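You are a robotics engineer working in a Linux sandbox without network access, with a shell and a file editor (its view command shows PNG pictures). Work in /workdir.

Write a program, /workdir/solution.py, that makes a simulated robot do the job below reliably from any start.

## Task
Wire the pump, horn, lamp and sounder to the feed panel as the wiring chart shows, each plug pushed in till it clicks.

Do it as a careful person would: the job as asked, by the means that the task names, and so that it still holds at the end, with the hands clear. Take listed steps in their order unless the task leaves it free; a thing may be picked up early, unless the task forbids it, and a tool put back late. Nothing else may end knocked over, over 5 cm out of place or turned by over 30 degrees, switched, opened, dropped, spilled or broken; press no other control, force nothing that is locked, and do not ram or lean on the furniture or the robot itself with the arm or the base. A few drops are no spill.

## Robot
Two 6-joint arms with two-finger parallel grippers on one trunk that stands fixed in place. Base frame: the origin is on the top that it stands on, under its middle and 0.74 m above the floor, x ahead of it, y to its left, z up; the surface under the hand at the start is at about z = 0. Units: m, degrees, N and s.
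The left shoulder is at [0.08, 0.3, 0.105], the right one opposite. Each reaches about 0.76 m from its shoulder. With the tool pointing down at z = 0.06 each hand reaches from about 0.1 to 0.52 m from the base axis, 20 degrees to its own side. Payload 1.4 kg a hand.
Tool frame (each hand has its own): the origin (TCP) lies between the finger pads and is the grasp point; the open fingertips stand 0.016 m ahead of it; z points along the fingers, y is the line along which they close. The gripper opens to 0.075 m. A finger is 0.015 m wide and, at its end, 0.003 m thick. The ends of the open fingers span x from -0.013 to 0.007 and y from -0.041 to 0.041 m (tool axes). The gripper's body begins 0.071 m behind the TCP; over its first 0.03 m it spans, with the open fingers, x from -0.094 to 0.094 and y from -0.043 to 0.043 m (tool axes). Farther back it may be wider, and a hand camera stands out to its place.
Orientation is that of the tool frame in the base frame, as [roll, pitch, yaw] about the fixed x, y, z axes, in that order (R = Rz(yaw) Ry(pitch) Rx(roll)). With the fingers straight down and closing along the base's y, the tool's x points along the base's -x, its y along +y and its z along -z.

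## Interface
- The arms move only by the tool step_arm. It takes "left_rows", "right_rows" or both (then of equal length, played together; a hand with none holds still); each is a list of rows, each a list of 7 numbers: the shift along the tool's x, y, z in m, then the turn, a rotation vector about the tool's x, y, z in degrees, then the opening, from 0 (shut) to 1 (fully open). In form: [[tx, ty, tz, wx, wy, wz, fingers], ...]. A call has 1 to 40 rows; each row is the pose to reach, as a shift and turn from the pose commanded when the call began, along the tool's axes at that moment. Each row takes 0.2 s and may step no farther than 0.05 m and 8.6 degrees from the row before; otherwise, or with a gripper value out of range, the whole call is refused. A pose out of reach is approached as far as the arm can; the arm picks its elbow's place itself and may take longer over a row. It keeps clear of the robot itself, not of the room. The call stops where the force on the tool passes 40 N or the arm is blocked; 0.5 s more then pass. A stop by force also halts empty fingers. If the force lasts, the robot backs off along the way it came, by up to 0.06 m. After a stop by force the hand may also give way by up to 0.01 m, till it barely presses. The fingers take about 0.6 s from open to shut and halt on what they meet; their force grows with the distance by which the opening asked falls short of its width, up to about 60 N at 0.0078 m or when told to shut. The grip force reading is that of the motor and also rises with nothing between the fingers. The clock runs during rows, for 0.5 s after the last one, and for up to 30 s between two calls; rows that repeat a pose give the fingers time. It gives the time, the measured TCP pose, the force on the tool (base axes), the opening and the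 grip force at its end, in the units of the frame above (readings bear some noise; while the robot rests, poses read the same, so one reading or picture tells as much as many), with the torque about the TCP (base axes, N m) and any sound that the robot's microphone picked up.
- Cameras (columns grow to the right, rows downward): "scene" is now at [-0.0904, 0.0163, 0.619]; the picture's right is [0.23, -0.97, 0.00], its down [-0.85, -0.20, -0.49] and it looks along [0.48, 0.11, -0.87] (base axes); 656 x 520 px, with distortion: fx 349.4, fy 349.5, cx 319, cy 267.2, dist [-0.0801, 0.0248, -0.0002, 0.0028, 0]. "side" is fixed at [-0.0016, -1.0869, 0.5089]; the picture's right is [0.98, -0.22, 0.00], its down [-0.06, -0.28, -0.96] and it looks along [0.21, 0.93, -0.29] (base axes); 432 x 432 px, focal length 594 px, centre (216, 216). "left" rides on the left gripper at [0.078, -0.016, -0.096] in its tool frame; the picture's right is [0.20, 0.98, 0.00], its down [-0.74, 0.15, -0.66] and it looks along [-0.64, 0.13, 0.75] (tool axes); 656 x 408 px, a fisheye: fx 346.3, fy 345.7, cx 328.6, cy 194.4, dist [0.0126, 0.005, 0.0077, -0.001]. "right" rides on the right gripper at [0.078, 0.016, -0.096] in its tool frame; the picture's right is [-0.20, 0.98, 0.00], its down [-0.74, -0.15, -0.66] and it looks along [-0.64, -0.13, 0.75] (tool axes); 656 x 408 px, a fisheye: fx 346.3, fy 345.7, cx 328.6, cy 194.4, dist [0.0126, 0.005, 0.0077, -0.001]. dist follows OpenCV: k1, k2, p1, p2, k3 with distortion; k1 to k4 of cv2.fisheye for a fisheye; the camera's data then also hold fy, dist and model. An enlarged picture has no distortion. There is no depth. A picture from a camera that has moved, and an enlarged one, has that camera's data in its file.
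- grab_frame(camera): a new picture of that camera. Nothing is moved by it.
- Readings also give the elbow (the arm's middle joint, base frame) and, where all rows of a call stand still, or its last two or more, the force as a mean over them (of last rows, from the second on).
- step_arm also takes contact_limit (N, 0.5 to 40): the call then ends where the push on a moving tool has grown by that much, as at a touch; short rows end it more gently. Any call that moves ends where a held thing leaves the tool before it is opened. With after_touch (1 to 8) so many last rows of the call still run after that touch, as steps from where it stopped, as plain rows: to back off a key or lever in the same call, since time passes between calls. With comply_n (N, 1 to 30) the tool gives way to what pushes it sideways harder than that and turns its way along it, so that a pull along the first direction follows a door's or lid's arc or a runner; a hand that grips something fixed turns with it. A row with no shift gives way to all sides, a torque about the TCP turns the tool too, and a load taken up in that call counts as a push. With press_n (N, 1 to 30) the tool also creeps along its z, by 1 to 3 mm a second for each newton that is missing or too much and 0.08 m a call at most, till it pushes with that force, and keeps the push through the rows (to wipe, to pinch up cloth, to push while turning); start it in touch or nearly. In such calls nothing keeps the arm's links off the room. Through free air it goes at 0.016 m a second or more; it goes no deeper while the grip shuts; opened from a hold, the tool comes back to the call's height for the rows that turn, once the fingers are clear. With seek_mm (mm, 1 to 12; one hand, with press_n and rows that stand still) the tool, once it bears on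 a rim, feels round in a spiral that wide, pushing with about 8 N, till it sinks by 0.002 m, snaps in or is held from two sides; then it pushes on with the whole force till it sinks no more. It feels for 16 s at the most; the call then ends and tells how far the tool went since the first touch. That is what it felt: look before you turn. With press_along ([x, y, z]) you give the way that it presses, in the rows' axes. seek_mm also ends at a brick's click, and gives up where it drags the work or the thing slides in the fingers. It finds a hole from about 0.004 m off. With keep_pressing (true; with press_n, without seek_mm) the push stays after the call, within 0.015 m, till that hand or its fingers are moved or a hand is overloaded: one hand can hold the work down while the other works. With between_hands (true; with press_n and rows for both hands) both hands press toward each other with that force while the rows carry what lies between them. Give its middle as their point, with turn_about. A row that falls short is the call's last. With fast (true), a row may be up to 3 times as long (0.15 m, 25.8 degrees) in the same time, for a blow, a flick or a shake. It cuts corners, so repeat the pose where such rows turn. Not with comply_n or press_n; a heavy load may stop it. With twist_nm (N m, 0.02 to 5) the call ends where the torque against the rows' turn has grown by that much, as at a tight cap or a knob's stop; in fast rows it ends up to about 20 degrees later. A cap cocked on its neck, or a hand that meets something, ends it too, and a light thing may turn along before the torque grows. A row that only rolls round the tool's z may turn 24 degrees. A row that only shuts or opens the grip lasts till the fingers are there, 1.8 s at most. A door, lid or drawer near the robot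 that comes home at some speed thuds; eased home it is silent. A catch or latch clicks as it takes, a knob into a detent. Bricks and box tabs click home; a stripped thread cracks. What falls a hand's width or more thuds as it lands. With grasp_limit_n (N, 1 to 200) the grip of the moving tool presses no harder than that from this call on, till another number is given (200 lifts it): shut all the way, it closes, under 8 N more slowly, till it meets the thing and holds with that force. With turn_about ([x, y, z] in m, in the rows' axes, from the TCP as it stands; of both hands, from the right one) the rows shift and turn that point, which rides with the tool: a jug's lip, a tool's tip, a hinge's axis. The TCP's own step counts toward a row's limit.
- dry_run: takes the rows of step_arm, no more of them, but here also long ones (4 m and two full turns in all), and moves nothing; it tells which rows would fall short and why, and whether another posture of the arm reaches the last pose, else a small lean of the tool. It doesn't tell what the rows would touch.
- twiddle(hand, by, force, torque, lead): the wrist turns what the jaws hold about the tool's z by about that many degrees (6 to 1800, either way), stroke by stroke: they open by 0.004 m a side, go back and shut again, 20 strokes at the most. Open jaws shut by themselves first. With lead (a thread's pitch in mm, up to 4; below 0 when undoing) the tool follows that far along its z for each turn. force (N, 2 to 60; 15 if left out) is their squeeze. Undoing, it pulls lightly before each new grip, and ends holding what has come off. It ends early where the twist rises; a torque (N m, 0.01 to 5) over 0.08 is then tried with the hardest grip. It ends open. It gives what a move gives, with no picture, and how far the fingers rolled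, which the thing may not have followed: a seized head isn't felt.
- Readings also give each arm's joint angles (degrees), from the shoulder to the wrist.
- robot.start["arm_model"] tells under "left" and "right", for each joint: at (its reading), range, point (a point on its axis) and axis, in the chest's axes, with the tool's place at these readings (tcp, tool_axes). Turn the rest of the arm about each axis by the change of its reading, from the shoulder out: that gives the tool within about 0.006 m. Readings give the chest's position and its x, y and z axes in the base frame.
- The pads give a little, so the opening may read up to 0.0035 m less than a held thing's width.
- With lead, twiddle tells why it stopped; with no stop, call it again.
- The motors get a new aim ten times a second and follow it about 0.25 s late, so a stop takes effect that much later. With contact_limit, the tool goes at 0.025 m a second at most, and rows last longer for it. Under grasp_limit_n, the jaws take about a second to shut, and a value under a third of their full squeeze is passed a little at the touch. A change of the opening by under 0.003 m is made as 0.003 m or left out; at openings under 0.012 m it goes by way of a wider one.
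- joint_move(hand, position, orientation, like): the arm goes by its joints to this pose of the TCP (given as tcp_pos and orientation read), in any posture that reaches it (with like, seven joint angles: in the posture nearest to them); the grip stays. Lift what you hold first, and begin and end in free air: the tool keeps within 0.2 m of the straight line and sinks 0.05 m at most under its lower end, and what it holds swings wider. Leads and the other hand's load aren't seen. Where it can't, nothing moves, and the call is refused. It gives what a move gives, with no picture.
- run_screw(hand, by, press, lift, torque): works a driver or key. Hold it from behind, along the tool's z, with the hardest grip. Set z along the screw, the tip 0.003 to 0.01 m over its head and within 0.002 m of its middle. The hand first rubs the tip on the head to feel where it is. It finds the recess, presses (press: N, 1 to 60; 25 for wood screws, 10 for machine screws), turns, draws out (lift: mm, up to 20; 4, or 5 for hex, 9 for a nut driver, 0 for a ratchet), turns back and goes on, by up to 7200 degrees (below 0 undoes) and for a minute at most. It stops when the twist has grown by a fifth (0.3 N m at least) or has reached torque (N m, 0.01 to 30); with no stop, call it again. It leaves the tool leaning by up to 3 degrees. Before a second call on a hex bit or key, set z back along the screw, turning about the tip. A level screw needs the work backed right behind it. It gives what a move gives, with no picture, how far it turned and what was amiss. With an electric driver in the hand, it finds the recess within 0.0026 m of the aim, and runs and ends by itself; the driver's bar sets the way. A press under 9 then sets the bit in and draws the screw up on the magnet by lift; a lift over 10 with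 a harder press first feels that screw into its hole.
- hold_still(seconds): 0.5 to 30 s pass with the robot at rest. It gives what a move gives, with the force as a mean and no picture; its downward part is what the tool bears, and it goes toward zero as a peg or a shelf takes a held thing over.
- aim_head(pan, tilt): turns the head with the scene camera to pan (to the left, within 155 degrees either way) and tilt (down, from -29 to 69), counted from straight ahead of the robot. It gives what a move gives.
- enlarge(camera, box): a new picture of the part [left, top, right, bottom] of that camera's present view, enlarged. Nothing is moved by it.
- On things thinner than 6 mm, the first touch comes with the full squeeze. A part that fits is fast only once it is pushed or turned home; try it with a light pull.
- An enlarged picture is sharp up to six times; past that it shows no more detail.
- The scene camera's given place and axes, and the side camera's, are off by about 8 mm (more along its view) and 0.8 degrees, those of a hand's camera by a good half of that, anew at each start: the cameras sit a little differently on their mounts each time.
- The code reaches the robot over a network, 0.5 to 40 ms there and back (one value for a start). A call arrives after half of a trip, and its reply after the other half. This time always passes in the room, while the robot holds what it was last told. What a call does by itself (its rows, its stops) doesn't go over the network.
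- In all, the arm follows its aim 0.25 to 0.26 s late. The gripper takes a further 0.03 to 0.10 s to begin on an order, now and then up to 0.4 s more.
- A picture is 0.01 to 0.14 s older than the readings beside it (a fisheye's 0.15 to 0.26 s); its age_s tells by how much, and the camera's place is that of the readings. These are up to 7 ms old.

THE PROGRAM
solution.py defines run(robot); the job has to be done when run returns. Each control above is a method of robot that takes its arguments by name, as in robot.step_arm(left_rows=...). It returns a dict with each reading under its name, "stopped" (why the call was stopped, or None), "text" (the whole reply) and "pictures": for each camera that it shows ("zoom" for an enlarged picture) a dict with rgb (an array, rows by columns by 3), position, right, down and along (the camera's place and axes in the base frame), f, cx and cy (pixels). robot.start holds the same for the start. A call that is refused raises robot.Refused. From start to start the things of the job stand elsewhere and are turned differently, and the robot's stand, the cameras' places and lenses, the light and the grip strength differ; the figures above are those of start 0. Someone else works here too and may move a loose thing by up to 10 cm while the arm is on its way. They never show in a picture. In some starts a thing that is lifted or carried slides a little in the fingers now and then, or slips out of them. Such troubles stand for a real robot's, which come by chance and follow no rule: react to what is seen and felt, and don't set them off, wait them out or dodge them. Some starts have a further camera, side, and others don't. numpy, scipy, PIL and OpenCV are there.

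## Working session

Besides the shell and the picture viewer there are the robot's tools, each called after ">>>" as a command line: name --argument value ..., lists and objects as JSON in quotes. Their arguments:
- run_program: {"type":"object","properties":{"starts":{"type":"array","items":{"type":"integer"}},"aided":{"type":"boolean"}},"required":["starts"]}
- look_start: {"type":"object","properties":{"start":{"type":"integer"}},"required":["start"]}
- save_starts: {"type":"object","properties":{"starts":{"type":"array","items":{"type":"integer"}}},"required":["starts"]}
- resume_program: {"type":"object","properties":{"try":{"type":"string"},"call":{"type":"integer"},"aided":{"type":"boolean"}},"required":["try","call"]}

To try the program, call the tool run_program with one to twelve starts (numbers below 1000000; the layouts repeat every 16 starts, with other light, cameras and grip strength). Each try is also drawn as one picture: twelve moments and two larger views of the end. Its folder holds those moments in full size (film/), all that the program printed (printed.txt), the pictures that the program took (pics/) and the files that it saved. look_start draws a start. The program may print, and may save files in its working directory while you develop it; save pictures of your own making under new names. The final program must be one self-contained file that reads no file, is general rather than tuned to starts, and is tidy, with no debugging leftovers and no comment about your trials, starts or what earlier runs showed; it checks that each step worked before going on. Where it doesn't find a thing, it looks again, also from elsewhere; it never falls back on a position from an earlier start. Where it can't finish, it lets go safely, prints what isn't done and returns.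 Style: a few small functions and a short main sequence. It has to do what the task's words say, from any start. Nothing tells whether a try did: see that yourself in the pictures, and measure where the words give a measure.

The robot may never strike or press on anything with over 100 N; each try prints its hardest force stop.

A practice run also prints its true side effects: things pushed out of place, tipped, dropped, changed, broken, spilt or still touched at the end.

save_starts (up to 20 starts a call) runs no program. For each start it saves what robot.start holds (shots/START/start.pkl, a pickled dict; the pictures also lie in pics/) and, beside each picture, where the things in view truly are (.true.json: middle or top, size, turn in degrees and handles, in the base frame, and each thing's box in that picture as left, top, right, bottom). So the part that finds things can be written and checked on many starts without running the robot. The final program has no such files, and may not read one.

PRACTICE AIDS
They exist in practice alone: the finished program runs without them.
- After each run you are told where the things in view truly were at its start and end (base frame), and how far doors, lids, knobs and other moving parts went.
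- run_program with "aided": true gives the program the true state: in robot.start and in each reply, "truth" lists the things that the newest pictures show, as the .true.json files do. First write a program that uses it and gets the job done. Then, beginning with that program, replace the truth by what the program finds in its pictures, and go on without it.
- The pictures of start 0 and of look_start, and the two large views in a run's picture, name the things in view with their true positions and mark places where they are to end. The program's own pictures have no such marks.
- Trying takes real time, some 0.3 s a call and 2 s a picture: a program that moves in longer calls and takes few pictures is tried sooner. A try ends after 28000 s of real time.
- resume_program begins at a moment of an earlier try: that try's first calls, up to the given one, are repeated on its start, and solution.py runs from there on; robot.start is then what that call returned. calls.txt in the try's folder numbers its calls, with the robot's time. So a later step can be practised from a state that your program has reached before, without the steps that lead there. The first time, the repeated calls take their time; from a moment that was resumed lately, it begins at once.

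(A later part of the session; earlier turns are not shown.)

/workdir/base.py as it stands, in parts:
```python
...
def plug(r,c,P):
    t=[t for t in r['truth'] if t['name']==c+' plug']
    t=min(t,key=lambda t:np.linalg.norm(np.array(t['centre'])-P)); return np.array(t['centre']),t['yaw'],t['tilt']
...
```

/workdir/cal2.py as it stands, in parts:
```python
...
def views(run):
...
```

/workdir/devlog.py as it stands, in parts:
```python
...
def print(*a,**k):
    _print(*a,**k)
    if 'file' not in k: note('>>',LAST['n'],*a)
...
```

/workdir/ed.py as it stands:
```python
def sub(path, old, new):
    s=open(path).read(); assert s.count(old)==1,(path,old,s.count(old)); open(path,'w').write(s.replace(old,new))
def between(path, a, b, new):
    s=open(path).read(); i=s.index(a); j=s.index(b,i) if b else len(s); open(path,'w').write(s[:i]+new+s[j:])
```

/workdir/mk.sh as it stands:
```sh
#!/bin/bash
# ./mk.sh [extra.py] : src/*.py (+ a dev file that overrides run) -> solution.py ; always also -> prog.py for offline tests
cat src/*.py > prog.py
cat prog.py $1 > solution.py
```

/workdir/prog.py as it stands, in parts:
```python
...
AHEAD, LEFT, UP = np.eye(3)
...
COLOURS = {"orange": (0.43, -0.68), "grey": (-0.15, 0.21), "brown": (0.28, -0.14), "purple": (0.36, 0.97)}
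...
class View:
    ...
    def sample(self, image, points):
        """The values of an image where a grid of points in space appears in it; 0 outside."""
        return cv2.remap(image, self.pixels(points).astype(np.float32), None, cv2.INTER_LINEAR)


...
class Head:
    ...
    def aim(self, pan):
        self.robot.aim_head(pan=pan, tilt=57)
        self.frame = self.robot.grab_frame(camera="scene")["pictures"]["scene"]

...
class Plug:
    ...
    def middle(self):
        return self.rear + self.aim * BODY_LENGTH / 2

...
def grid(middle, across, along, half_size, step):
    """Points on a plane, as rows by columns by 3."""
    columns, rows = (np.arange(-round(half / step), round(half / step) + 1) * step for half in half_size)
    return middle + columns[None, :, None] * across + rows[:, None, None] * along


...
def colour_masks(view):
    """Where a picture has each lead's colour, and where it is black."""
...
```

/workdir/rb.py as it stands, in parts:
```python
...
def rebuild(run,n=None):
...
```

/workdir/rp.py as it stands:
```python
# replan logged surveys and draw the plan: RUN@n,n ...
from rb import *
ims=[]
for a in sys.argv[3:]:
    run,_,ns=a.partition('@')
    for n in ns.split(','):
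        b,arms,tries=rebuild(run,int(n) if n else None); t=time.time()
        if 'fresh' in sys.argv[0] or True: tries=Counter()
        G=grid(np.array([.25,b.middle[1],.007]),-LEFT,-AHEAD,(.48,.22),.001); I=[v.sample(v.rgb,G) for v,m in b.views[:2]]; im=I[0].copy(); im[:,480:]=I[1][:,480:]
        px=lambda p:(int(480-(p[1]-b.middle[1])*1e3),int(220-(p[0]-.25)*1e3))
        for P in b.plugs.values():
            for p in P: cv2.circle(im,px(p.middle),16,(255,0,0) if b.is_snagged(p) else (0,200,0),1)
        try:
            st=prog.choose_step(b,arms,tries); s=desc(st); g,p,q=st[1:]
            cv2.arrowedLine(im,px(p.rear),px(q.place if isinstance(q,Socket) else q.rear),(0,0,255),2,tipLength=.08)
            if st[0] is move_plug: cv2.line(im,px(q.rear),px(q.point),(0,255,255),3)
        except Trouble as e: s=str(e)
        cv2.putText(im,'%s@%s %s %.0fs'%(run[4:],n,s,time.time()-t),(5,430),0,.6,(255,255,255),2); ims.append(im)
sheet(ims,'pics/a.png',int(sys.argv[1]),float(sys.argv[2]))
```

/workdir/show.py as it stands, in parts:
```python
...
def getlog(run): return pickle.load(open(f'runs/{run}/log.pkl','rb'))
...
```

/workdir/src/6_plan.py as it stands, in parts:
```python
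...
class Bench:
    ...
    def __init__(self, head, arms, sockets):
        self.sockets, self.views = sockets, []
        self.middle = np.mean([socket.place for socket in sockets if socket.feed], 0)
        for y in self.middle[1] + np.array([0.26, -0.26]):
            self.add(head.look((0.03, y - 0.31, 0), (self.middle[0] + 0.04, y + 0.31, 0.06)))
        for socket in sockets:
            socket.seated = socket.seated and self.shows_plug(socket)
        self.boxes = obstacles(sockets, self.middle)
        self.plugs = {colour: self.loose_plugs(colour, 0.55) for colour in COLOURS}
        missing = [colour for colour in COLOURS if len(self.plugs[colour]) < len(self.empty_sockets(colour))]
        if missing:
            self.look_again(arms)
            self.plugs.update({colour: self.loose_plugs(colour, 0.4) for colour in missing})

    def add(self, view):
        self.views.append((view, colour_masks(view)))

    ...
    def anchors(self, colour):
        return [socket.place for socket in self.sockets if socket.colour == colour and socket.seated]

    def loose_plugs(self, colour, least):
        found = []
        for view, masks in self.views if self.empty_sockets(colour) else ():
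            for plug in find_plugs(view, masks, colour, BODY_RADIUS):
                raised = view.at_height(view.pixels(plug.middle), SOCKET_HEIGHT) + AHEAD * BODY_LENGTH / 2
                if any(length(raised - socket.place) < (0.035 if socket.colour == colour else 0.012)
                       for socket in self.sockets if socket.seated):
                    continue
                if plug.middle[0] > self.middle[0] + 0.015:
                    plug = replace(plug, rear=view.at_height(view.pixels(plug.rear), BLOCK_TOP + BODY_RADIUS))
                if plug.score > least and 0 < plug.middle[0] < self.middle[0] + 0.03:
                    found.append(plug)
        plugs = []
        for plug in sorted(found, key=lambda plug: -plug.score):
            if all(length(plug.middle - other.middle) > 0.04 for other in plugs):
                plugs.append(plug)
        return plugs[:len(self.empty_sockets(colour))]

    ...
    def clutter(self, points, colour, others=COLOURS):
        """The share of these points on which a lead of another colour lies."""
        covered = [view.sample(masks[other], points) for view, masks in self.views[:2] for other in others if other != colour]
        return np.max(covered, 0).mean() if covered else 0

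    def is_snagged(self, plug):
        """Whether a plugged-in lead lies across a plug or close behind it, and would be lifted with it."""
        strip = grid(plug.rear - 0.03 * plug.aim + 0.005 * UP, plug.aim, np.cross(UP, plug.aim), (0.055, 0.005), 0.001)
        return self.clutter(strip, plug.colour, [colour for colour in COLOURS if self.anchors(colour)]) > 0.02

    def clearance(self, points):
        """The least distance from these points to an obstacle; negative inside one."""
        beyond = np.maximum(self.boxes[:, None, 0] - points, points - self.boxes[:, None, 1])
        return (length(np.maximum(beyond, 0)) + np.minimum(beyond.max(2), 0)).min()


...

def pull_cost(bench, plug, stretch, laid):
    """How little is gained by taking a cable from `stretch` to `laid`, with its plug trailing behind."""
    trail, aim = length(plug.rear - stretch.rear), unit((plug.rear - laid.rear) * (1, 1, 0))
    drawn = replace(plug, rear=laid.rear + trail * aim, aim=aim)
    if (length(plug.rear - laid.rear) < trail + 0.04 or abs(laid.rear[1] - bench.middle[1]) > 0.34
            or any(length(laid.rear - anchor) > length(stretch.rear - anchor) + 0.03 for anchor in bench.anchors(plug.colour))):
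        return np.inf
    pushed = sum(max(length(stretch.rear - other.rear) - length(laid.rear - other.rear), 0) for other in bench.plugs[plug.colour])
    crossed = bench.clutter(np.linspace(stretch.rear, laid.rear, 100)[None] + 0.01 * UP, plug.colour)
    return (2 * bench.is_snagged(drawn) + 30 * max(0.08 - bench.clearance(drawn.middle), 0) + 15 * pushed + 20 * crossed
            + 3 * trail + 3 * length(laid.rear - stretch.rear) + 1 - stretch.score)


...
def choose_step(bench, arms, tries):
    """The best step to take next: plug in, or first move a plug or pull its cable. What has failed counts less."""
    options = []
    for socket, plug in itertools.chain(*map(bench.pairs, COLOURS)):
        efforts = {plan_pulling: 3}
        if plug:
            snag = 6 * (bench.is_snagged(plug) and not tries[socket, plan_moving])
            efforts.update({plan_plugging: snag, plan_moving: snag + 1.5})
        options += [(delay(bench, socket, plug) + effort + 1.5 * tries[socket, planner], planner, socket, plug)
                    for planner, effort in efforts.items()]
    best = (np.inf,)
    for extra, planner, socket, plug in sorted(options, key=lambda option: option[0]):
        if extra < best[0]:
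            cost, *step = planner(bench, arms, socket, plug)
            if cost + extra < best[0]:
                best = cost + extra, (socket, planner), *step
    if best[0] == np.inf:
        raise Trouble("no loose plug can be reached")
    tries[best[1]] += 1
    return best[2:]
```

View /workdir/pics/a.png

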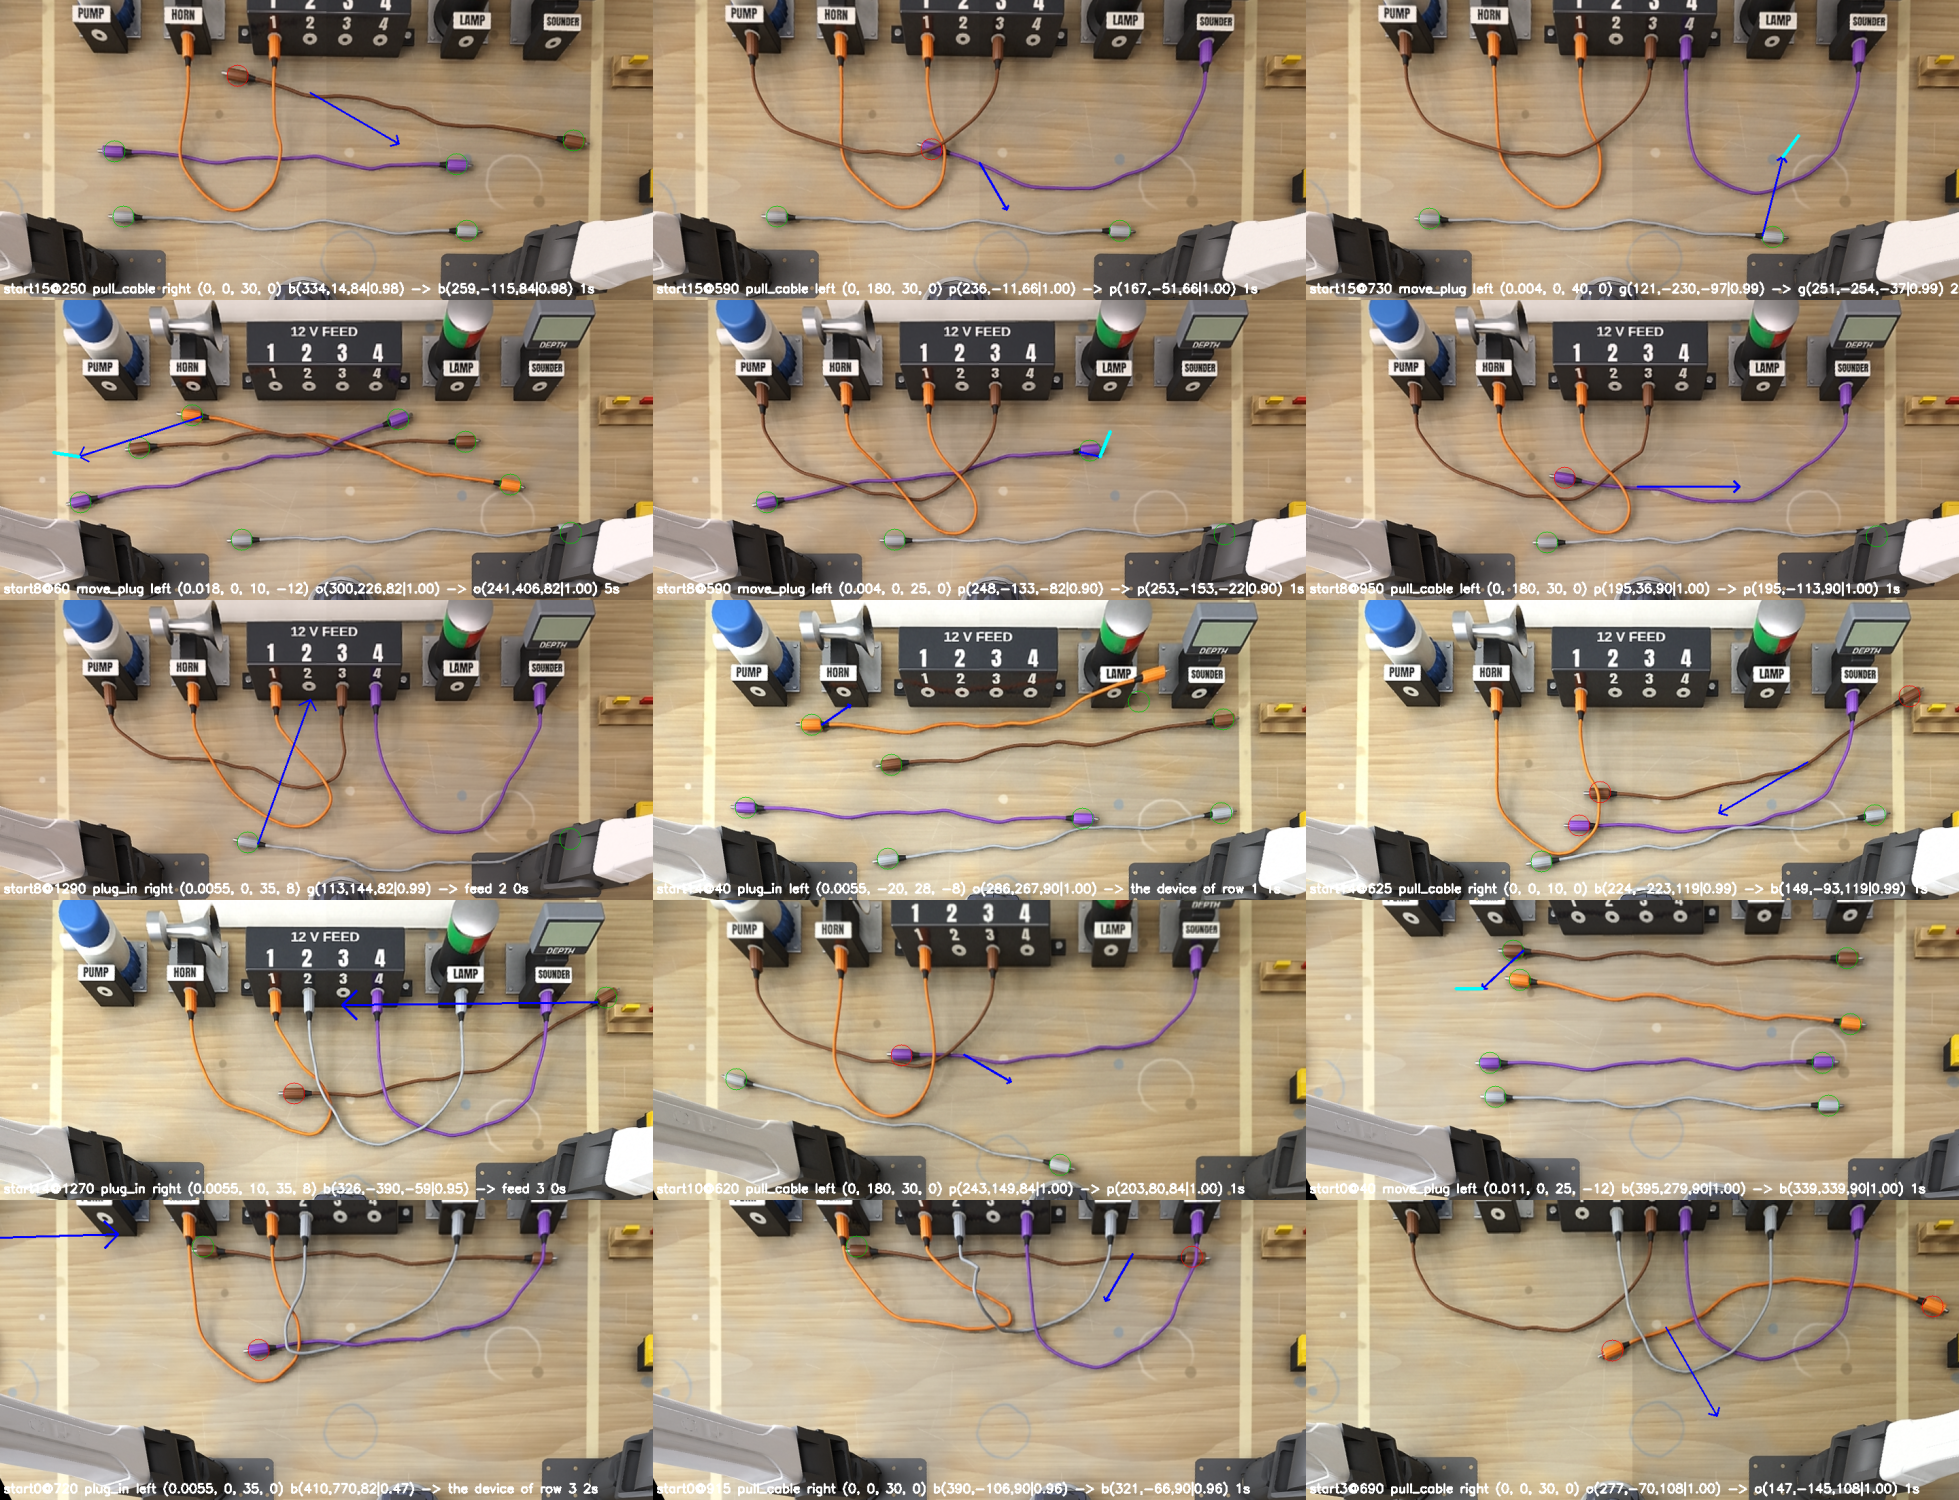

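```bash
cd /workdir; python - <<'E'
from ed import *
P='src/6_plan.py'
between(P,'    def is_snagged','    def clearance','''    def is_snagged(self, plug, socket):
        """Whether a plugged-in lead lies across the part of a cable that is lifted on the way to a socket."""
        behind = np.clip((plug.rear - socket.place)[1] * plug.aim[1], 0.07, 0.3)
        strip = grid(plug.point - plug.aim * (behind + 0.05) / 2, plug.aim, np.cross(UP, plug.aim), (behind / 2 + 0.025, 0.01), 0.001)
        seated = [colour for colour in COLOURS if self.anchors(colour)]
        return self.clutter(strip + 0.005 * UP, plug.colour, seated) * strip[..., 0].size > 35

''')
sub(P,'        self.views.append((view, colour_masks(view)))','''        self.views.append((view, colour_masks(view)))''')
sub(P,'''        covered = [view.sample(masks[other], points) for view, masks in self.views[:2] for other in others if other != colour]
''','''        covered = [view.sample(solid[other], points) for view, solid in self.leads for other in others if other != colour]
''')
sub(P,'''        for socket in sockets:
            socket.seated =''','''        self.leads = [(view, {colour: cv2.morphologyEx(masks[colour], cv2.MORPH_OPEN, np.ones((2, 2))) for colour in COLOURS})
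                      for view, masks in self.views]
        for socket in sockets:
            socket.seated =''')
sub(P,'if plug.score > least and 0 < plug.middle[0] < self.middle[0] + 0.03:','if plug.score > least and 0 < plug.middle[0] < self.middle[0] + 0.03 and abs(plug.middle - self.middle)[1] < 0.52:')
sub(P,'def pull_cost(bench, plug, stretch, laid):','def pull_cost(bench, socket, plug, stretch, laid):')
sub(P,'bench.is_snagged(drawn)','bench.is_snagged(drawn, socket)')
sub(P,'pull_cost(bench, plug, stretch, laid)\n                plans','pull_cost(bench, socket, plug, stretch, laid)\n                plans')
sub(P,'bench.is_snagged(plug) and','bench.is_snagged(plug, socket) and')
sub('rp.py','''        for P in b.plugs.values():
            for p in P: cv2.circle(im,px(p.middle),16,(255,0,0) if b.is_snagged(p) else (0,200,0),1)''','''        for s,p in itertools.chain(*map(b.pairs,COLOURS)):
            if p: cv2.circle(im,px(p.middle),16,(255,0,0) if b.is_snagged(p,s) else (0,200,0),2)''')
E
./mk.sh devlog.py; cat > t18.py <<'E'
from rb import *
V={k:[] for k in (1,2,3)}
for run in sys.argv[1:]:
    for e in getlog(run):
        if e[0]!='bench': continue
        b,arms,tries=rebuild(run,e[1]); old=b.clutter
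        for k in V:
            b.leads=[(v,{c:cv2.morphologyEx(m[c],cv2.MORPH_OPEN,np.ones((k,k))) for c in COLOURS}) for v,m in b.views[:2]]
            def spy(points,colour,others):
                r=old(points,colour,others)
                if [o for o in others if o!=colour]: V[k].append(r*points[...,0].size)
                return r
            b.clutter=spy
            for s,p in itertools.chain(*map(b.pairs,COLOURS)):
                if p: b.is_snagged(p,s)
for k in V: print(k,np.histogram(V[k],[0,1,5,10,20,30,40,50,60,80,100,150,200,1000])[0])
E
python t18.py 024_start{15,3,14,0}
```

```text
1 [69  3  2  1  4  0  4  5  5  5 31 20 47]
2 [72  0  1  3  0  0  1  8 10  3 28 27 43]
3 [76  0  0  1  4  3  4  1 13  3 32 20 39]
```

```bash
cd /workdir; sed -i 's/strip\[..., 0\].size > 35/strip[..., 0].size > 30/' src/6_plan.py; ./mk.sh devlog.py; python rb.py 024_start{3,0}
```

```text
024_start3 2 ['o(313,-476,-112|1.00)', 'o(248,-5,112|0.99)'] pull_cable right (0, 180, 10, 0) o(350,-364,84|0.85) -> o(220,-289,84|0.85) 1s
024_start0 6 ['b(401,284,90|0.99)', 'b(386,-208,-82|0.43)'] pull_cable right (0, 0, 10, 0) b(378,-23,96|0.92) -> b(309,16,96|0.92) 1s
```

>>> run_program --starts '[0,1,2,3,4,5,8,10,11,12,14,15]' --aided true

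```text
start 0: the program ran to its end; ended at 982 s after 742 calls; force stops 0; side effects: none; picture: runs/025_start0/film.png
truly, at the start (base frame, m): orange lead middle [0.323, 0.043, 0.003]; orange plug middle [0.355, 0.285, 0.008], turned -8.0 degrees; orange plug middle [0.291, -0.2, 0.008], turned 173.0 degrees; grey lead middle [0.177, 0.077, 0.003]; grey plug middle [0.183, 0.322, 0.008], turned -2.0 degrees; grey plug middle [0.17, -0.168, 0.008], turned 179.0 degrees; brown lead middle [0.391, 0.05, 0.003]; brown plug middle [0.398, 0.294, 0.008], turned -2.0 degrees; brown plug middle [0.385, -0.195, 0.008], turned 179.0 degrees; purple lead middle [0.234, 0.084, 0.003]; purple plug middle [0.234, 0.329, 0.008], turned 0.0 degrees; purple plug middle [0.234, -0.16, 0.008], turned -180.0 degrees; yellow fuse middle [0.41, -0.315, 0.022], turned -90.0 degrees; red fuse middle [0.41, -0.355, 0.022], turned -90.0 degrees; blue fuse middle [0.41, -0.395, 0.022], turned -90.0 degrees; fuse rack middle [0.41, -0.395, 0.011], turned 0.0 degrees
truly, at the end (base frame, m): orange lead middle [0.289, 0.23, 0.014]; orange plug middle [0.41, 0.31, 0.034], turned 90.0 degrees; orange plug middle [0.41, 0.192, 0.034], turned 89.0 degrees; grey lead middle [0.29, 0.038, 0.014]; grey plug middle [0.41, 0.144, 0.033], turned 97.0 degrees; grey plug middle [0.41, -0.07, 0.033], turned 21.0 degrees; brown lead middle [0.314, 0.265, 0.016]; brown plug middle [0.41, 0.43, 0.034], turned -90.0 degrees; brown plug middle [0.41, 0.096, 0.034], turned 51.0 degrees; purple lead middle [0.293, -0.071, 0.014]; purple plug middle [0.41, 0.048, 0.033], turned 99.0 degrees; purple plug middle [0.41, -0.19, 0.034], turned 76.0 degrees; new blue valve middle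 [0.055, 0.71, 0.013], turned -90.0 degrees; deck wash pump middle [0.172, 0.88, 0.065], turned -90.0 degrees; green scrap tray middle [0.245, 0.69, 0.013], turned -90.0 degrees; white rocker switch middle [0.24, -0.465, 0.017], turned -98.0 degrees
All plugs are seated.

start 1: the program ran to its end; ended at 156 s after 109 calls; force stops 0; side effects: none; picture: runs/025_start1/film.png
truly, at the start (base frame, m): orange lead middle [0.293, 0.152, 0.004]; orange plug middle [0.343, 0.392, 0.007], turned -9.0 degrees; orange plug middle [0.251, -0.089, 0.007], turned 169.0 degrees; grey lead middle [0.151, 0.036, 0.003]; grey plug middle [0.138, 0.281, 0.008], turned 3.0 degrees; grey plug middle [0.166, -0.208, 0.008], turned -177.0 degrees; brown lead middle [0.34, 0.069, 0.003]; brown plug middle [0.347, 0.314, 0.008], turned -2.0 degrees; brown plug middle [0.333, -0.176, 0.008], turned -3.0 degrees; purple lead middle [0.317, 0.162, 0.009]; purple plug middle [0.294, 0.405, 0.007], turned 179.0 degrees; purple plug middle [0.32, -0.08, 0.007], turned -9.0 degrees; yellow fuse middle [0.36, -0.365, 0.022], turned -90.0 degrees; red fuse middle [0.36, -0.405, 0.022], turned -90.0 degrees; blue fuse middle [0.36, -0.445, 0.022], turned -90.0 degrees; fuse rack middle [0.36, -0.445, 0.011], turned 0.0 degrees
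truly, at the end (base frame, m): orange lead middle [0.278, 0.107, 0.01]; orange plug middle [0.36, 0.26, 0.034], turned -91.0 degrees; orange plug middle [0.244, -0.123, 0.008], turned 163.0 degrees; grey lead middle [0.151, 0.036, 0.003]; grey plug middle [0.138, 0.281, 0.008], turned 3.0 degrees; grey plug middle [0.166, -0.208, 0.008], turned -177.0 degrees; brown lead middle [0.34, 0.069, 0.003]; brown plug middle [0.347, 0.314, 0.008], turned -2.0 degrees; brown plug middle [0.333, -0.176, 0.008], turned -2.0 degrees; purple lead middle [0.295, 0.161, 0.006]; purple plug middle [0.294, 0.405, 0.007], turned -180.0 degrees; purple plug middle [0.318, -0.082, 0.007], turned 7.0 degrees; white rocker switch middle [0.19, -0.515, 0.017], turned -98.0 degrees; blue rocker switch middle [0.19, -0.457, 0.017], turned -94.0 degrees; green rocker switch middle [0.268, -0.515, 0.017], turned -86.0 degrees; green scrap tray middle [0.195, 0.64, 0.013], turned -90.0 degrees
Giving up: row 1 steps farther than a row can; nothing moved.
Not done: orange plug in feed 1, grey plug in feed 2, grey plug in the device of row 2, brown plug in feed 3, brown plug in the device of row 3, purple plug in feed 4, purple plug in the device of row 4

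start 2: the program ran to its end; ended at 725 s after 441 calls; force stops 0; side effects: none; picture: runs/025_start2/film.png
truly, at the start (base frame, m): orange lead middle [0.319, -0.112, 0.005]; orange plug middle [0.408, 0.113, 0.007], turned -29.0 degrees; orange plug middle [0.26, -0.35, 0.007], turned 162.0 degrees; grey lead middle [0.182, -0.028, 0.003]; grey plug middle [0.176, 0.217, 0.008], turned 1.0 degrees; grey plug middle [0.188, -0.273, 0.008], turned -178.0 degrees; brown lead middle [0.357, -0.033, 0.003]; brown plug middle [0.364, 0.211, 0.008], turned -8.0 degrees; brown plug middle [0.351, -0.277, 0.008], turned 176.0 degrees; purple lead middle [0.3, 0.111, 0.003]; purple plug middle [0.358, 0.349, 0.008], turned -14.0 degrees; purple plug middle [0.243, -0.127, 0.008], turned 166.0 degrees; yellow fuse middle [0.41, -0.415, 0.022], turned -90.0 degrees; red fuse middle [0.41, -0.455, 0.022], turned -90.0 degrees; blue fuse middle [0.41, -0.495, 0.022], turned -90.0 degrees; fuse rack middle [0.41, -0.495, 0.011], turned 0.0 degrees
truly, at the end (base frame, m): orange lead middle [0.245, -0.06, 0.007]; orange plug middle [0.201, 0.18, 0.007], turned 11.0 degrees; orange plug middle [0.266, -0.303, 0.007], turned 179.0 degrees; grey lead middle [0.193, -0.023, 0.003]; grey plug middle [0.174, 0.22, 0.008], turned 179.0 degrees; grey plug middle [0.231, -0.264, 0.008], turned -172.0 degrees; brown lead middle [0.243, 0.158, 0.01]; brown plug middle [0.107, 0.356, 0.007], turned -157.0 degrees; brown plug middle [0.409, -0.002, 0.034], turned 85.0 degrees; purple lead middle [0.229, 0.181, 0.006]; purple plug middle [0.274, 0.396, 0.008], turned 120.0 degrees; purple plug middle [0.245, -0.062, 0.007], turned 0.0 degrees; yellow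 rocker switch middle [0.24, -0.449, 0.017], turned -90.0 degrees; yellow fuse middle [0.41, -0.415, 0.022], turned -90.0 degrees; blue rocker switch middle [0.24, -0.507, 0.017], turned -94.0 degrees; red fuse middle [0.41, -0.455, 0.022], turned -90.0 degrees
Starting afresh: a pose is out of the left arm's reach.
Starting afresh: a pose is out of the left arm's reach.
Giving up: row 20 steps farther than a row can; nothing moved.
Not done: orange plug in feed 1, orange plug in the device of row 1, grey plug in feed 2, grey plug in the device of row 2, brown plug in the device of row 3, purple plug in feed 4, purple plug in the device of row 4

start 3: the program ran to its end; ended at 879 s after 653 calls; force stops 0; side effects: none; picture: runs/025_start3/film.png
truly, at the start (base frame, m): orange lead middle [0.29, -0.145, 0.004]; orange plug middle [0.25, 0.089, 0.007], turned 24.0 degrees; orange plug middle [0.261, -0.385, 0.007], turned 168.0 degrees; grey lead middle [0.188, -0.131, 0.003]; grey plug middle [0.219, 0.112, 0.008], turned -7.0 degrees; grey plug middle [0.157, -0.374, 0.008], turned 173.0 degrees; brown lead middle [0.36, 0.059, 0.003]; brown plug middle [0.358, 0.303, 0.008], turned 0.0 degrees; brown plug middle [0.362, -0.186, 0.008], turned -180.0 degrees; purple lead middle [0.244, -0.063, 0.004]; purple plug middle [0.229, 0.182, 0.007], turned 3.0 degrees; purple plug middle [0.264, -0.307, 0.007], turned -176.0 degrees; yellow fuse middle [0.41, -0.465, 0.022], turned -90.0 degrees; red fuse middle [0.41, -0.505, 0.022], turned -90.0 degrees; blue fuse middle [0.41, -0.545, 0.022], turned -90.0 degrees; fuse rack middle [0.41, -0.545, 0.011], turned 0.0 degrees
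truly, at the end (base frame, m): orange lead middle [0.182, 0.086, 0.01]; orange plug middle [0.027, 0.243, 0.007], turned 16.0 degrees; orange plug middle [0.41, 0.041, 0.034], turned -88.0 degrees; grey lead middle [0.289, -0.11, 0.016]; grey plug middle [0.41, -0.006, 0.034], turned -135.0 degrees; grey plug middle [0.41, -0.22, 0.034], turned 90.0 degrees; brown lead middle [0.315, 0.116, 0.014]; brown plug middle [0.41, 0.28, 0.034], turned -91.0 degrees; brown plug middle [0.41, -0.054, 0.034], turned -81.0 degrees; purple lead middle [0.295, -0.21, 0.014]; purple plug middle [0.41, -0.102, 0.034], turned -91.0 degrees; purple plug middle [0.41, -0.34, 0.033], turned 86.0 degrees; deck wash pump middle [0.172, 0.73, 0.065], turned -90.0 degrees; new blue valve middle [0.055, 0.56, 0.013], turned -90.0 degrees; yellow rocker switch middle [0.24, -0.499, 0.017], turned -90.0 degrees; yellow fuse middle [0.41, -0.465, 0.022], turned -90.0 degrees
Giving up: row 2 steps farther than a row can; nothing moved.
Not done: orange plug in the device of row 1

start 4: the program ran to its end; ended at 687 s after 422 calls; force stops 1, the hardest at 40 N; side effects: none; picture: runs/025_start4/film.png
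truly, at the start (base frame, m): orange lead middle [0.226, -0.04, 0.007]; orange plug middle [0.226, 0.202, 0.007], turned 166.0 degrees; orange plug middle [0.256, -0.282, 0.007], turned 6.0 degrees; grey lead middle [0.135, 0.068, 0.003]; grey plug middle [0.151, 0.313, 0.008], turned -4.0 degrees; grey plug middle [0.12, -0.176, 0.008], turned 176.0 degrees; brown lead middle [0.308, 0.053, 0.004]; brown plug middle [0.249, 0.289, 0.007], turned 22.0 degrees; brown plug middle [0.331, -0.189, 0.007], turned -178.0 degrees; purple lead middle [0.261, 0.102, 0.003]; purple plug middle [0.323, 0.338, 0.008], turned 173.0 degrees; purple plug middle [0.192, -0.133, 0.008], turned -14.0 degrees; yellow fuse middle [0.36, -0.415, 0.022], turned -90.0 degrees; red fuse middle [0.36, -0.455, 0.022], turned -90.0 degrees; blue fuse middle [0.36, -0.495, 0.022], turned -90.0 degrees; fuse rack middle [0.36, -0.495, 0.011], turned 0.0 degrees
truly, at the end (base frame, m): orange lead middle [0.228, -0.039, 0.007]; orange plug middle [0.203, 0.205, 0.007], turned -177.0 degrees; orange plug middle [0.256, -0.283, 0.007], turned 8.0 degrees; grey lead middle [0.135, 0.068, 0.003]; grey plug middle [0.151, 0.313, 0.008], turned 177.0 degrees; grey plug middle [0.12, -0.176, 0.008], turned 177.0 degrees; brown lead middle [0.232, 0.183, 0.01]; brown plug middle [0.218, 0.392, 0.008], turned -37.0 degrees; brown plug middle [0.356, -0.002, 0.034], turned -91.0 degrees; purple lead middle [0.208, 0.218, 0.006]; purple plug middle [0.217, 0.447, 0.008], turned -82.0 degrees; purple plug middle [0.211, -0.023, 0.007], turned -8.0 degrees; green scrap tray middle [0.195, 0.59, 0.013], turned -90.0 degrees; white rocker switch middle [0.19, -0.565, 0.017], turned -98.0 degrees;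 blue rocker switch middle [0.19, -0.507, 0.017], turned -94.0 degrees; green rocker switch middle [0.268, -0.565, 0.017], turned -86.0 degrees
Starting afresh: the left arm fell short of its aim.
Starting afresh: the brown plug cannot be made out.
Starting afresh: the brown plug has slid in the fingers.
Starting afresh: the brown lead is not where it was seen.
Starting afresh: the left arm was stopped: stopped in row 1 (left hand): the force on the tool passed its limit at 40 N (the readings are from after the stop); the commanded pose is now the measured one.
Giving up: row 1 steps farther than a row can; nothing moved.
Not done: orange plug in feed 1, orange plug in the device of row 1, grey plug in feed 2, grey plug in the device of row 2, purple plug in feed 4, purple plug in the device of row 4

start 5: the program ran to its end; ended at 1118 s after 815 calls; force stops 0; side effects: none; picture: runs/025_start5/film.png
truly, at the start (base frame, m): orange lead middle [0.275, -0.101, 0.003]; orange plug middle [0.289, 0.143, 0.008], turned -3.0 degrees; orange plug middle [0.262, -0.346, 0.008], turned 177.0 degrees; grey lead middle [0.217, 0.054, 0.003]; grey plug middle [0.236, 0.298, 0.008], turned -4.0 degrees; grey plug middle [0.199, -0.19, 0.008], turned 176.0 degrees; brown lead middle [0.348, -0.091, 0.003]; brown plug middle [0.369, 0.152, 0.008], turned -5.0 degrees; brown plug middle [0.327, -0.335, 0.008], turned 175.0 degrees; purple lead middle [0.383, 0.065, 0.003]; purple plug middle [0.401, 0.309, 0.008], turned -4.0 degrees; purple plug middle [0.367, -0.18, 0.008], turned 176.0 degrees; yellow fuse middle [0.41, -0.465, 0.022], turned -90.0 degrees; red fuse middle [0.41, -0.505, 0.022], turned -90.0 degrees; blue fuse middle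 [0.41, -0.545, 0.022], turned -90.0 degrees; fuse rack middle [0.41, -0.545, 0.011], turned 0.0 degrees
truly, at the end (base frame, m): orange lead middle [0.309, 0.051, 0.015]; orange plug middle [0.41, 0.16, 0.034], turned 94.0 degrees; orange plug middle [0.41, 0.042, 0.034], turned 89.0 degrees; grey lead middle [0.289, -0.109, 0.017]; grey plug middle [0.41, -0.006, 0.034], turned 91.0 degrees; grey plug middle [0.41, -0.22, 0.034], turned 90.0 degrees; brown lead middle [0.314, 0.115, 0.015]; brown plug middle [0.41, 0.28, 0.034], turned 91.0 degrees; brown plug middle [0.41, -0.054, 0.034], turned 87.0 degrees; purple lead middle [0.326, -0.168, 0.021]; purple plug middle [0.41, -0.102, 0.034], turned -93.0 degrees; purple plug middle [0.41, -0.339, 0.034], turned 87.0 degrees; new blue valve middle [0.055, 0.56, 0.013], turned -90.0 degrees; white rocker switch middle [0.24, -0.615, 0.017], turned -98.0 degrees; blue rocker switch middle [0.24, -0.557, 0.017], turned -94.0 degrees; green scrap tray middle [0.245, 0.54, 0.013], turned -90.0 degrees
All plugs are seated.

start 8: the program ran to its end; ended at 1221 s after 582 calls; force stops 0; side effects: none; picture: runs/025_start8/film.png
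truly, at the start (base frame, m): orange lead middle [0.249, -0.018, 0.005]; orange plug middle [0.299, 0.22, 0.007], turned -7.0 degrees; orange plug middle [0.195, -0.256, 0.007], turned 170.0 degrees; grey lead middle [0.12, -0.098, 0.003]; grey plug middle [0.113, 0.147, 0.008], turned 2.0 degrees; grey plug middle [0.128, -0.343, 0.008], turned -178.0 degrees; brown lead middle [0.261, 0.055, 0.007]; brown plug middle [0.251, 0.298, 0.007], turned -173.0 degrees; brown plug middle [0.261, -0.188, 0.007], turned 1.0 degrees; purple lead middle [0.226, 0.148, 0.005]; purple plug middle [0.172, 0.387, 0.007], turned -167.0 degrees; purple plug middle [0.293, -0.087, 0.008], turned 32.0 degrees; yellow fuse middle [0.31, -0.415, 0.022], turned -90.0 degrees; red fuse middle [0.31, -0.455, 0.022], turned -90.0 degrees; blue fuse middle [0.31, -0.495, 0.022], turned -90.0 degrees; fuse rack middle [0.31, -0.495, 0.011], turned 0.0 degrees
truly, at the end (base frame, m): orange lead middle [0.206, 0.098, 0.019]; orange plug middle [0.31, 0.21, 0.034], turned -91.0 degrees; orange plug middle [0.309, 0.091, 0.034], turned -89.0 degrees; grey lead middle [0.119, -0.098, 0.003]; grey plug middle [0.102, 0.145, 0.007], turned -171.0 degrees; grey plug middle [0.127, -0.343, 0.007], turned 2.0 degrees; brown lead middle [0.146, 0.242, 0.011]; brown plug middle [0.31, 0.33, 0.034], turned -90.0 degrees; brown plug middle [0.141, 0.033, 0.007], turned -170.0 degrees; purple lead middle [0.144, -0.208, 0.01]; purple plug middle [0.188, -0.038, 0.007], turned 131.0 degrees; purple plug middle [0.31, -0.29, 0.034], turned 91.0 degrees; blue rocker switch middle [0.14, -0.507, 0.017], turned -94.0 degrees; green rocker switch middle [0.218, -0.565, 0.017], turned -86.0 degrees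; yellow rocker switch middle [0.14, -0.449, 0.017], turned -90.0 degrees; red rocker switch middle [0.218, -0.507, 0.017], turned -82.0 degrees
Giving up: row 18 steps farther than a row can; nothing moved.
Not done: grey plug in feed 2, grey plug in the device of row 2, brown plug in feed 3, purple plug in feed 4

start 10: the program ran to its end; ended at 232 s after 157 calls; force stops 0; side effects: none; picture: runs/025_start10/film.png
truly, at the start (base frame, m): orange lead middle [0.294, 0.034, 0.007]; orange plug middle [0.335, 0.276, 0.007], turned -9.0 degrees; orange plug middle [0.263, -0.21, 0.007], turned 173.0 degrees; grey lead middle [0.141, 0.239, 0.003]; grey plug middle [0.204, 0.475, 0.008], turned -15.0 degrees; grey plug middle [0.079, 0.002, 0.008], turned 165.0 degrees; brown lead middle [0.322, 0.133, 0.004]; brown plug middle [0.292, 0.375, 0.007], turned 6.0 degrees; brown plug middle [0.322, -0.11, 0.007], turned 168.0 degrees; purple lead middle [0.261, 0.239, 0.003]; purple plug middle [0.258, 0.483, 0.008], turned 1.0 degrees; purple plug middle [0.265, -0.006, 0.008], turned -179.0 degrees; yellow fuse middle [0.36, -0.315, 0.022], turned -90.0 degrees; red fuse middle [0.36, -0.355, 0.022], turned -90.0 degrees; blue fuse middle [0.36, -0.395, 0.022], turned -90.0 degrees; fuse rack middle [0.36, -0.395, 0.011], turned 0.0 degrees
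truly, at the end (base frame, m): orange lead middle [0.232, 0.254, 0.02]; orange plug middle [0.36, 0.31, 0.034], turned -91.0 degrees; orange plug middle [0.36, 0.192, 0.034], turned -90.0 degrees; grey lead middle [0.141, 0.239, 0.003]; grey plug middle [0.204, 0.475, 0.008], turned -15.0 degrees; grey plug middle [0.079, 0.002, 0.008], turned 166.0 degrees; brown lead middle [0.319, 0.133, 0.004]; brown plug middle [0.292, 0.376, 0.007], turned 5.0 degrees; brown plug middle [0.322, -0.11, 0.007], turned 168.0 degrees; purple lead middle [0.26, 0.238, 0.004]; purple plug middle [0.255, 0.483, 0.007], turned -179.0 degrees; purple plug middle [0.262, -0.007, 0.007], turned 2.0 degrees; white rocker switch middle [0.19, -0.465, 0.017], turned -98.0 degrees; wiring chart middle [0.589, 0.12, 0.133], turned -90.0 degrees; blue rocker switch middle [0.19, -0.407, 0.017], turned -94.0 degrees; green rocker switch middle [0.268, -0.465, 0.017], turned -86.0 degrees
Giving up: row 1 steps farther than a row can; nothing moved.
Not done: grey plug in feed 2, grey plug in the device of row 2, brown plug in feed 3, brown plug in the device of row 3, purple plug in feed 4, purple plug in the device of row 4

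start 11: the program ran to its end; ended at 451 s after 329 calls; force stops 0; side effects: none; picture: runs/025_start11/film.png
truly, at the start (base frame, m): orange lead middle [0.386, -0.003, 0.003]; orange plug middle [0.377, 0.242, 0.008], turned 2.0 degrees; orange plug middle [0.396, -0.248, 0.008], turned -178.0 degrees; grey lead middle [0.205, -0.022, 0.003]; grey plug middle [0.212, 0.221, 0.008], turned 2.0 degrees; grey plug middle [0.232, -0.264, 0.008], turned -166.0 degrees; brown lead middle [0.35, -0.009, 0.003]; brown plug middle [0.344, 0.235, 0.008], turned 1.0 degrees; brown plug middle [0.356, -0.254, 0.008], turned -179.0 degrees; purple lead middle [0.203, -0.1, 0.005]; purple plug middle [0.261, 0.137, 0.007], turned 170.0 degrees; purple plug middle [0.167, -0.34, 0.007], turned 2.0 degrees; yellow fuse middle [0.41, -0.465, 0.022], turned -90.0 degrees; red fuse middle [0.41, -0.505, 0.022], turned -90.0 degrees; blue fuse middle [0.41, -0.545, 0.022], turned -90.0 degrees; fuse rack middle [0.41, -0.545, 0.011], turned 0.0 degrees
truly, at the end (base frame, m): orange lead middle [0.29, 0.083, 0.018]; orange plug middle [0.41, 0.16, 0.034], turned -91.0 degrees; orange plug middle [0.41, 0.042, 0.034], turned -88.0 degrees; grey lead middle [0.261, -0.067, 0.009]; grey plug middle [0.21, 0.164, 0.007], turned -3.0 degrees; grey plug middle [0.41, -0.22, 0.034], turned -89.0 degrees; brown lead middle [0.315, 0.114, 0.014]; brown plug middle [0.41, 0.28, 0.034], turned -93.0 degrees; brown plug middle [0.41, -0.054, 0.034], turned -87.0 degrees; purple lead middle [0.198, -0.071, 0.005]; purple plug middle [0.257, 0.165, 0.007], turned 156.0 degrees; purple plug middle [0.168, -0.314, 0.007], turned -4.0 degrees; deck wash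 pump middle [0.172, 0.73, 0.065], turned -90.0 degrees; new blue valve middle [0.055, 0.56, 0.013], turned -90.0 degrees; black pump head middle [0.125, 0.9, 0.02], turned 0.0 degrees; new red valve middle [0.125, 0.56, 0.013], turned -90.0 degrees
Starting afresh: the fingers do not hold the grey lead as they should.
Giving up: row 15 steps farther than a row can; nothing moved.
Not done: grey plug in feed 2, purple plug in feed 4, purple plug in the device of row 4

start 12: the program ran to its end; ended at 997 s after 740 calls; force stops 0; side effects: none; picture: runs/025_start12/film.png
truly, at the start (base frame, m): orange lead middle [0.332, -0.133, 0.003]; orange plug middle [0.366, 0.109, 0.008], turned -9.0 degrees; orange plug middle [0.297, -0.376, 0.008], turned 174.0 degrees; grey lead middle [0.171, -0.031, 0.003]; grey plug middle [0.173, 0.214, 0.008], turned 0.0 degrees; grey plug middle [0.169, -0.276, 0.008], turned 180.0 degrees; brown lead middle [0.358, 0.057, 0.004]; brown plug middle [0.369, 0.3, 0.007], turned -4.0 degrees; brown plug middle [0.406, -0.177, 0.007], turned -154.0 degrees; purple lead middle [0.232, -0.081, 0.003]; purple plug middle [0.252, 0.163, 0.008], turned -5.0 degrees; purple plug middle [0.212, -0.325, 0.008], turned 175.0 degrees; yellow fuse middle [0.41, -0.465, 0.022], turned -90.0 degrees; red fuse middle [0.41, -0.505, 0.022], turned -90.0 degrees; blue fuse middle [0.41, -0.545, 0.022], turned -90.0 degrees; fuse rack middle [0.41, -0.545, 0.011], turned 0.0 degrees
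truly, at the end (base frame, m): orange lead middle [0.29, 0.082, 0.014]; orange plug middle [0.41, 0.16, 0.034], turned 91.0 degrees; orange plug middle [0.41, 0.042, 0.033], turned 86.0 degrees; grey lead middle [0.29, -0.11, 0.016]; grey plug middle [0.41, -0.006, 0.034], turned -102.0 degrees; grey plug middle [0.41, -0.22, 0.034], turned -89.0 degrees; brown lead middle [0.314, 0.116, 0.016]; brown plug middle [0.41, 0.28, 0.034], turned -91.0 degrees; brown plug middle [0.41, -0.054, 0.034], turned 85.0 degrees; purple lead middle [0.294, -0.217, 0.014]; purple plug middle [0.41, -0.102, 0.034], turned -101.0 degrees; purple plug middle [0.41, -0.34, 0.034], turned 89.0 degrees; deck wash pump middle [0.172, 0.73, 0.065], turned -90.0 degrees; new blue valve middle [0.055, 0.56, 0.013], turned -90.0 degrees; white rocker switch middle [0.24, -0.615, 0.017], turned -98.0 degrees; blue rocker switch middle [0.24, -0.557, 0.017], turned -94.0 degrees
All plugs are seated.

start 14: the program ran to its end; ended at 1154 s after 871 calls; force stops 0; side effects: none; picture: runs/025_start14/film.png
truly, at the start (base frame, m): orange lead middle [0.3, 0.022, 0.015]; orange plug middle [0.295, 0.265, 0.007], turned -180.0 degrees; orange plug middle [0.33, -0.213, 0.062], turned -37.0 degrees; grey lead middle [0.131, -0.091, 0.003]; grey plug middle [0.097, 0.151, 0.008], turned 8.0 degrees; grey plug middle [0.166, -0.333, 0.008], turned -172.0 degrees; brown lead middle [0.27, -0.095, 0.003]; brown plug middle [0.237, 0.148, 0.008], turned 7.0 degrees; brown plug middle [0.304, -0.337, 0.008], turned 5.0 degrees; purple lead middle [0.165, 0.114, 0.003]; purple plug middle [0.172, 0.358, 0.008], turned -2.0 degrees; purple plug middle [0.158,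 -0.131, 0.008], turned 178.0 degrees; yellow fuse middle [0.31, -0.415, 0.022], turned -90.0 degrees; red fuse middle [0.31, -0.455, 0.022], turned -90.0 degrees; blue fuse middle [0.31, -0.495, 0.022], turned -90.0 degrees; fuse rack middle [0.31, -0.495, 0.011], turned 0.0 degrees
truly, at the end (base frame, m): orange lead middle [0.185, 0.153, 0.014]; orange plug middle [0.31, 0.21, 0.034], turned -93.0 degrees; orange plug middle [0.31, 0.092, 0.034], turned 88.0 degrees; grey lead middle [0.21, -0.029, 0.017]; grey plug middle [0.31, 0.044, 0.034], turned -94.0 degrees; grey plug middle [0.31, -0.17, 0.034], turned -90.0 degrees; brown lead middle [0.214, 0.159, 0.016]; brown plug middle [0.31, 0.33, 0.034], turned 98.0 degrees; brown plug middle [0.31, -0.004, 0.033], turned -86.0 degrees; purple lead middle [0.215, -0.143, 0.013]; purple plug middle [0.309, -0.052, 0.033], turned -97.0 degrees; purple plug middle [0.31, -0.29, 0.034], turned -89.0 degrees; deck wash pump middle [0.072, 0.78, 0.065], turned -90.0 degrees; new red valve middle [0.025, 0.61, 0.013], turned -90.0 degrees; new blue valve middle [-0.045, 0.61, 0.013], turned -90.0 degrees; green scrap tray middle [0.145, 0.59, 0.013], turned -90.0 degrees
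All plugs are seated.

start 15: the program ran to its end; ended at 2668 s after 1392 calls; force stops 0; side effects: none; picture: runs/025_start15/film.png
truly, at the start (base frame, m): orange lead middle [0.27, 0.074, 0.003]; orange plug middle [0.281, 0.319, 0.008], turned -2.0 degrees; orange plug middle [0.261, -0.17, 0.008], turned 178.0 degrees; grey lead middle [0.132, 0.011, 0.003]; grey plug middle [0.14, 0.256, 0.008], turned -2.0 degrees; grey plug middle [0.125, -0.233, 0.008], turned 178.0 degrees; brown lead middle [0.299, -0.146, 0.003]; brown plug middle [0.342, 0.095, 0.008], turned -10.0 degrees; brown plug middle [0.256, -0.387, 0.008], turned 170.0 degrees; purple lead middle [0.226, 0.026, 0.003]; purple plug middle [0.232, 0.271, 0.008], turned -1.0 degrees; purple plug middle [0.22, -0.218, 0.008], turned 178.0 degrees; yellow fuse middle [0.36, -0.465, 0.022], turned -90.0 degrees; red fuse middle [0.36, -0.505, 0.022], turned -90.0 degrees; blue fuse middle [0.36, -0.545, 0.022], turned -90.0 degrees; fuse rack middle [0.36, -0.545, 0.011], turned 0.0 degrees
truly, at the end (base frame, m): orange lead middle [0.237, 0.101, 0.015]; orange plug middle [0.36, 0.16, 0.034], turned 91.0 degrees; orange plug middle [0.36, 0.042, 0.034], turned 92.0 degrees; grey lead middle [0.238, -0.113, 0.016]; grey plug middle [0.36, -0.006, 0.034], turned 91.0 degrees; grey plug middle [0.36, -0.22, 0.034], turned 90.0 degrees; brown lead middle [0.264, 0.113, 0.019]; brown plug middle [0.36, 0.28, 0.034], turned -90.0 degrees; brown plug middle [0.36, -0.054, 0.034], turned -90.0 degrees; purple lead middle [0.244, -0.213, 0.015]; purple plug middle [0.36, -0.102, 0.034], turned -91.0 degrees; purple plug middle [0.36, -0.34, 0.034], turned -91.0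 degrees; deck wash pump middle [0.122, 0.73, 0.065], turned -90.0 degrees; new blue valve middle [0.005, 0.56, 0.013], turned -90.0 degrees; new red valve middle [0.075, 0.56, 0.013], turned -90.0 degrees; white rocker switch middle [0.19, -0.615, 0.017], turned -98.0 degrees
Starting afresh: the fingers do not hold the orange lead as they should.
Starting afresh: the grey lead is not where it was seen.
Starting afresh: the grey lead is not where it was seen.
Starting afresh: the grey lead is not where it was seen.
Starting afresh: the grey lead is not where it was seen.
Starting afresh: the grey lead is not where it was seen.
Starting afresh: the grey lead is not where it was seen.
Starting afresh: the grey lead is not where it was seen.
Starting afresh: the grey lead is not where it was seen.
Starting afresh: the grey lead is not where it was seen.
Starting afresh: the grey lead is not where it was seen.
Starting afresh: the grey lead is not where it was seen.
All plugs are seated.
```

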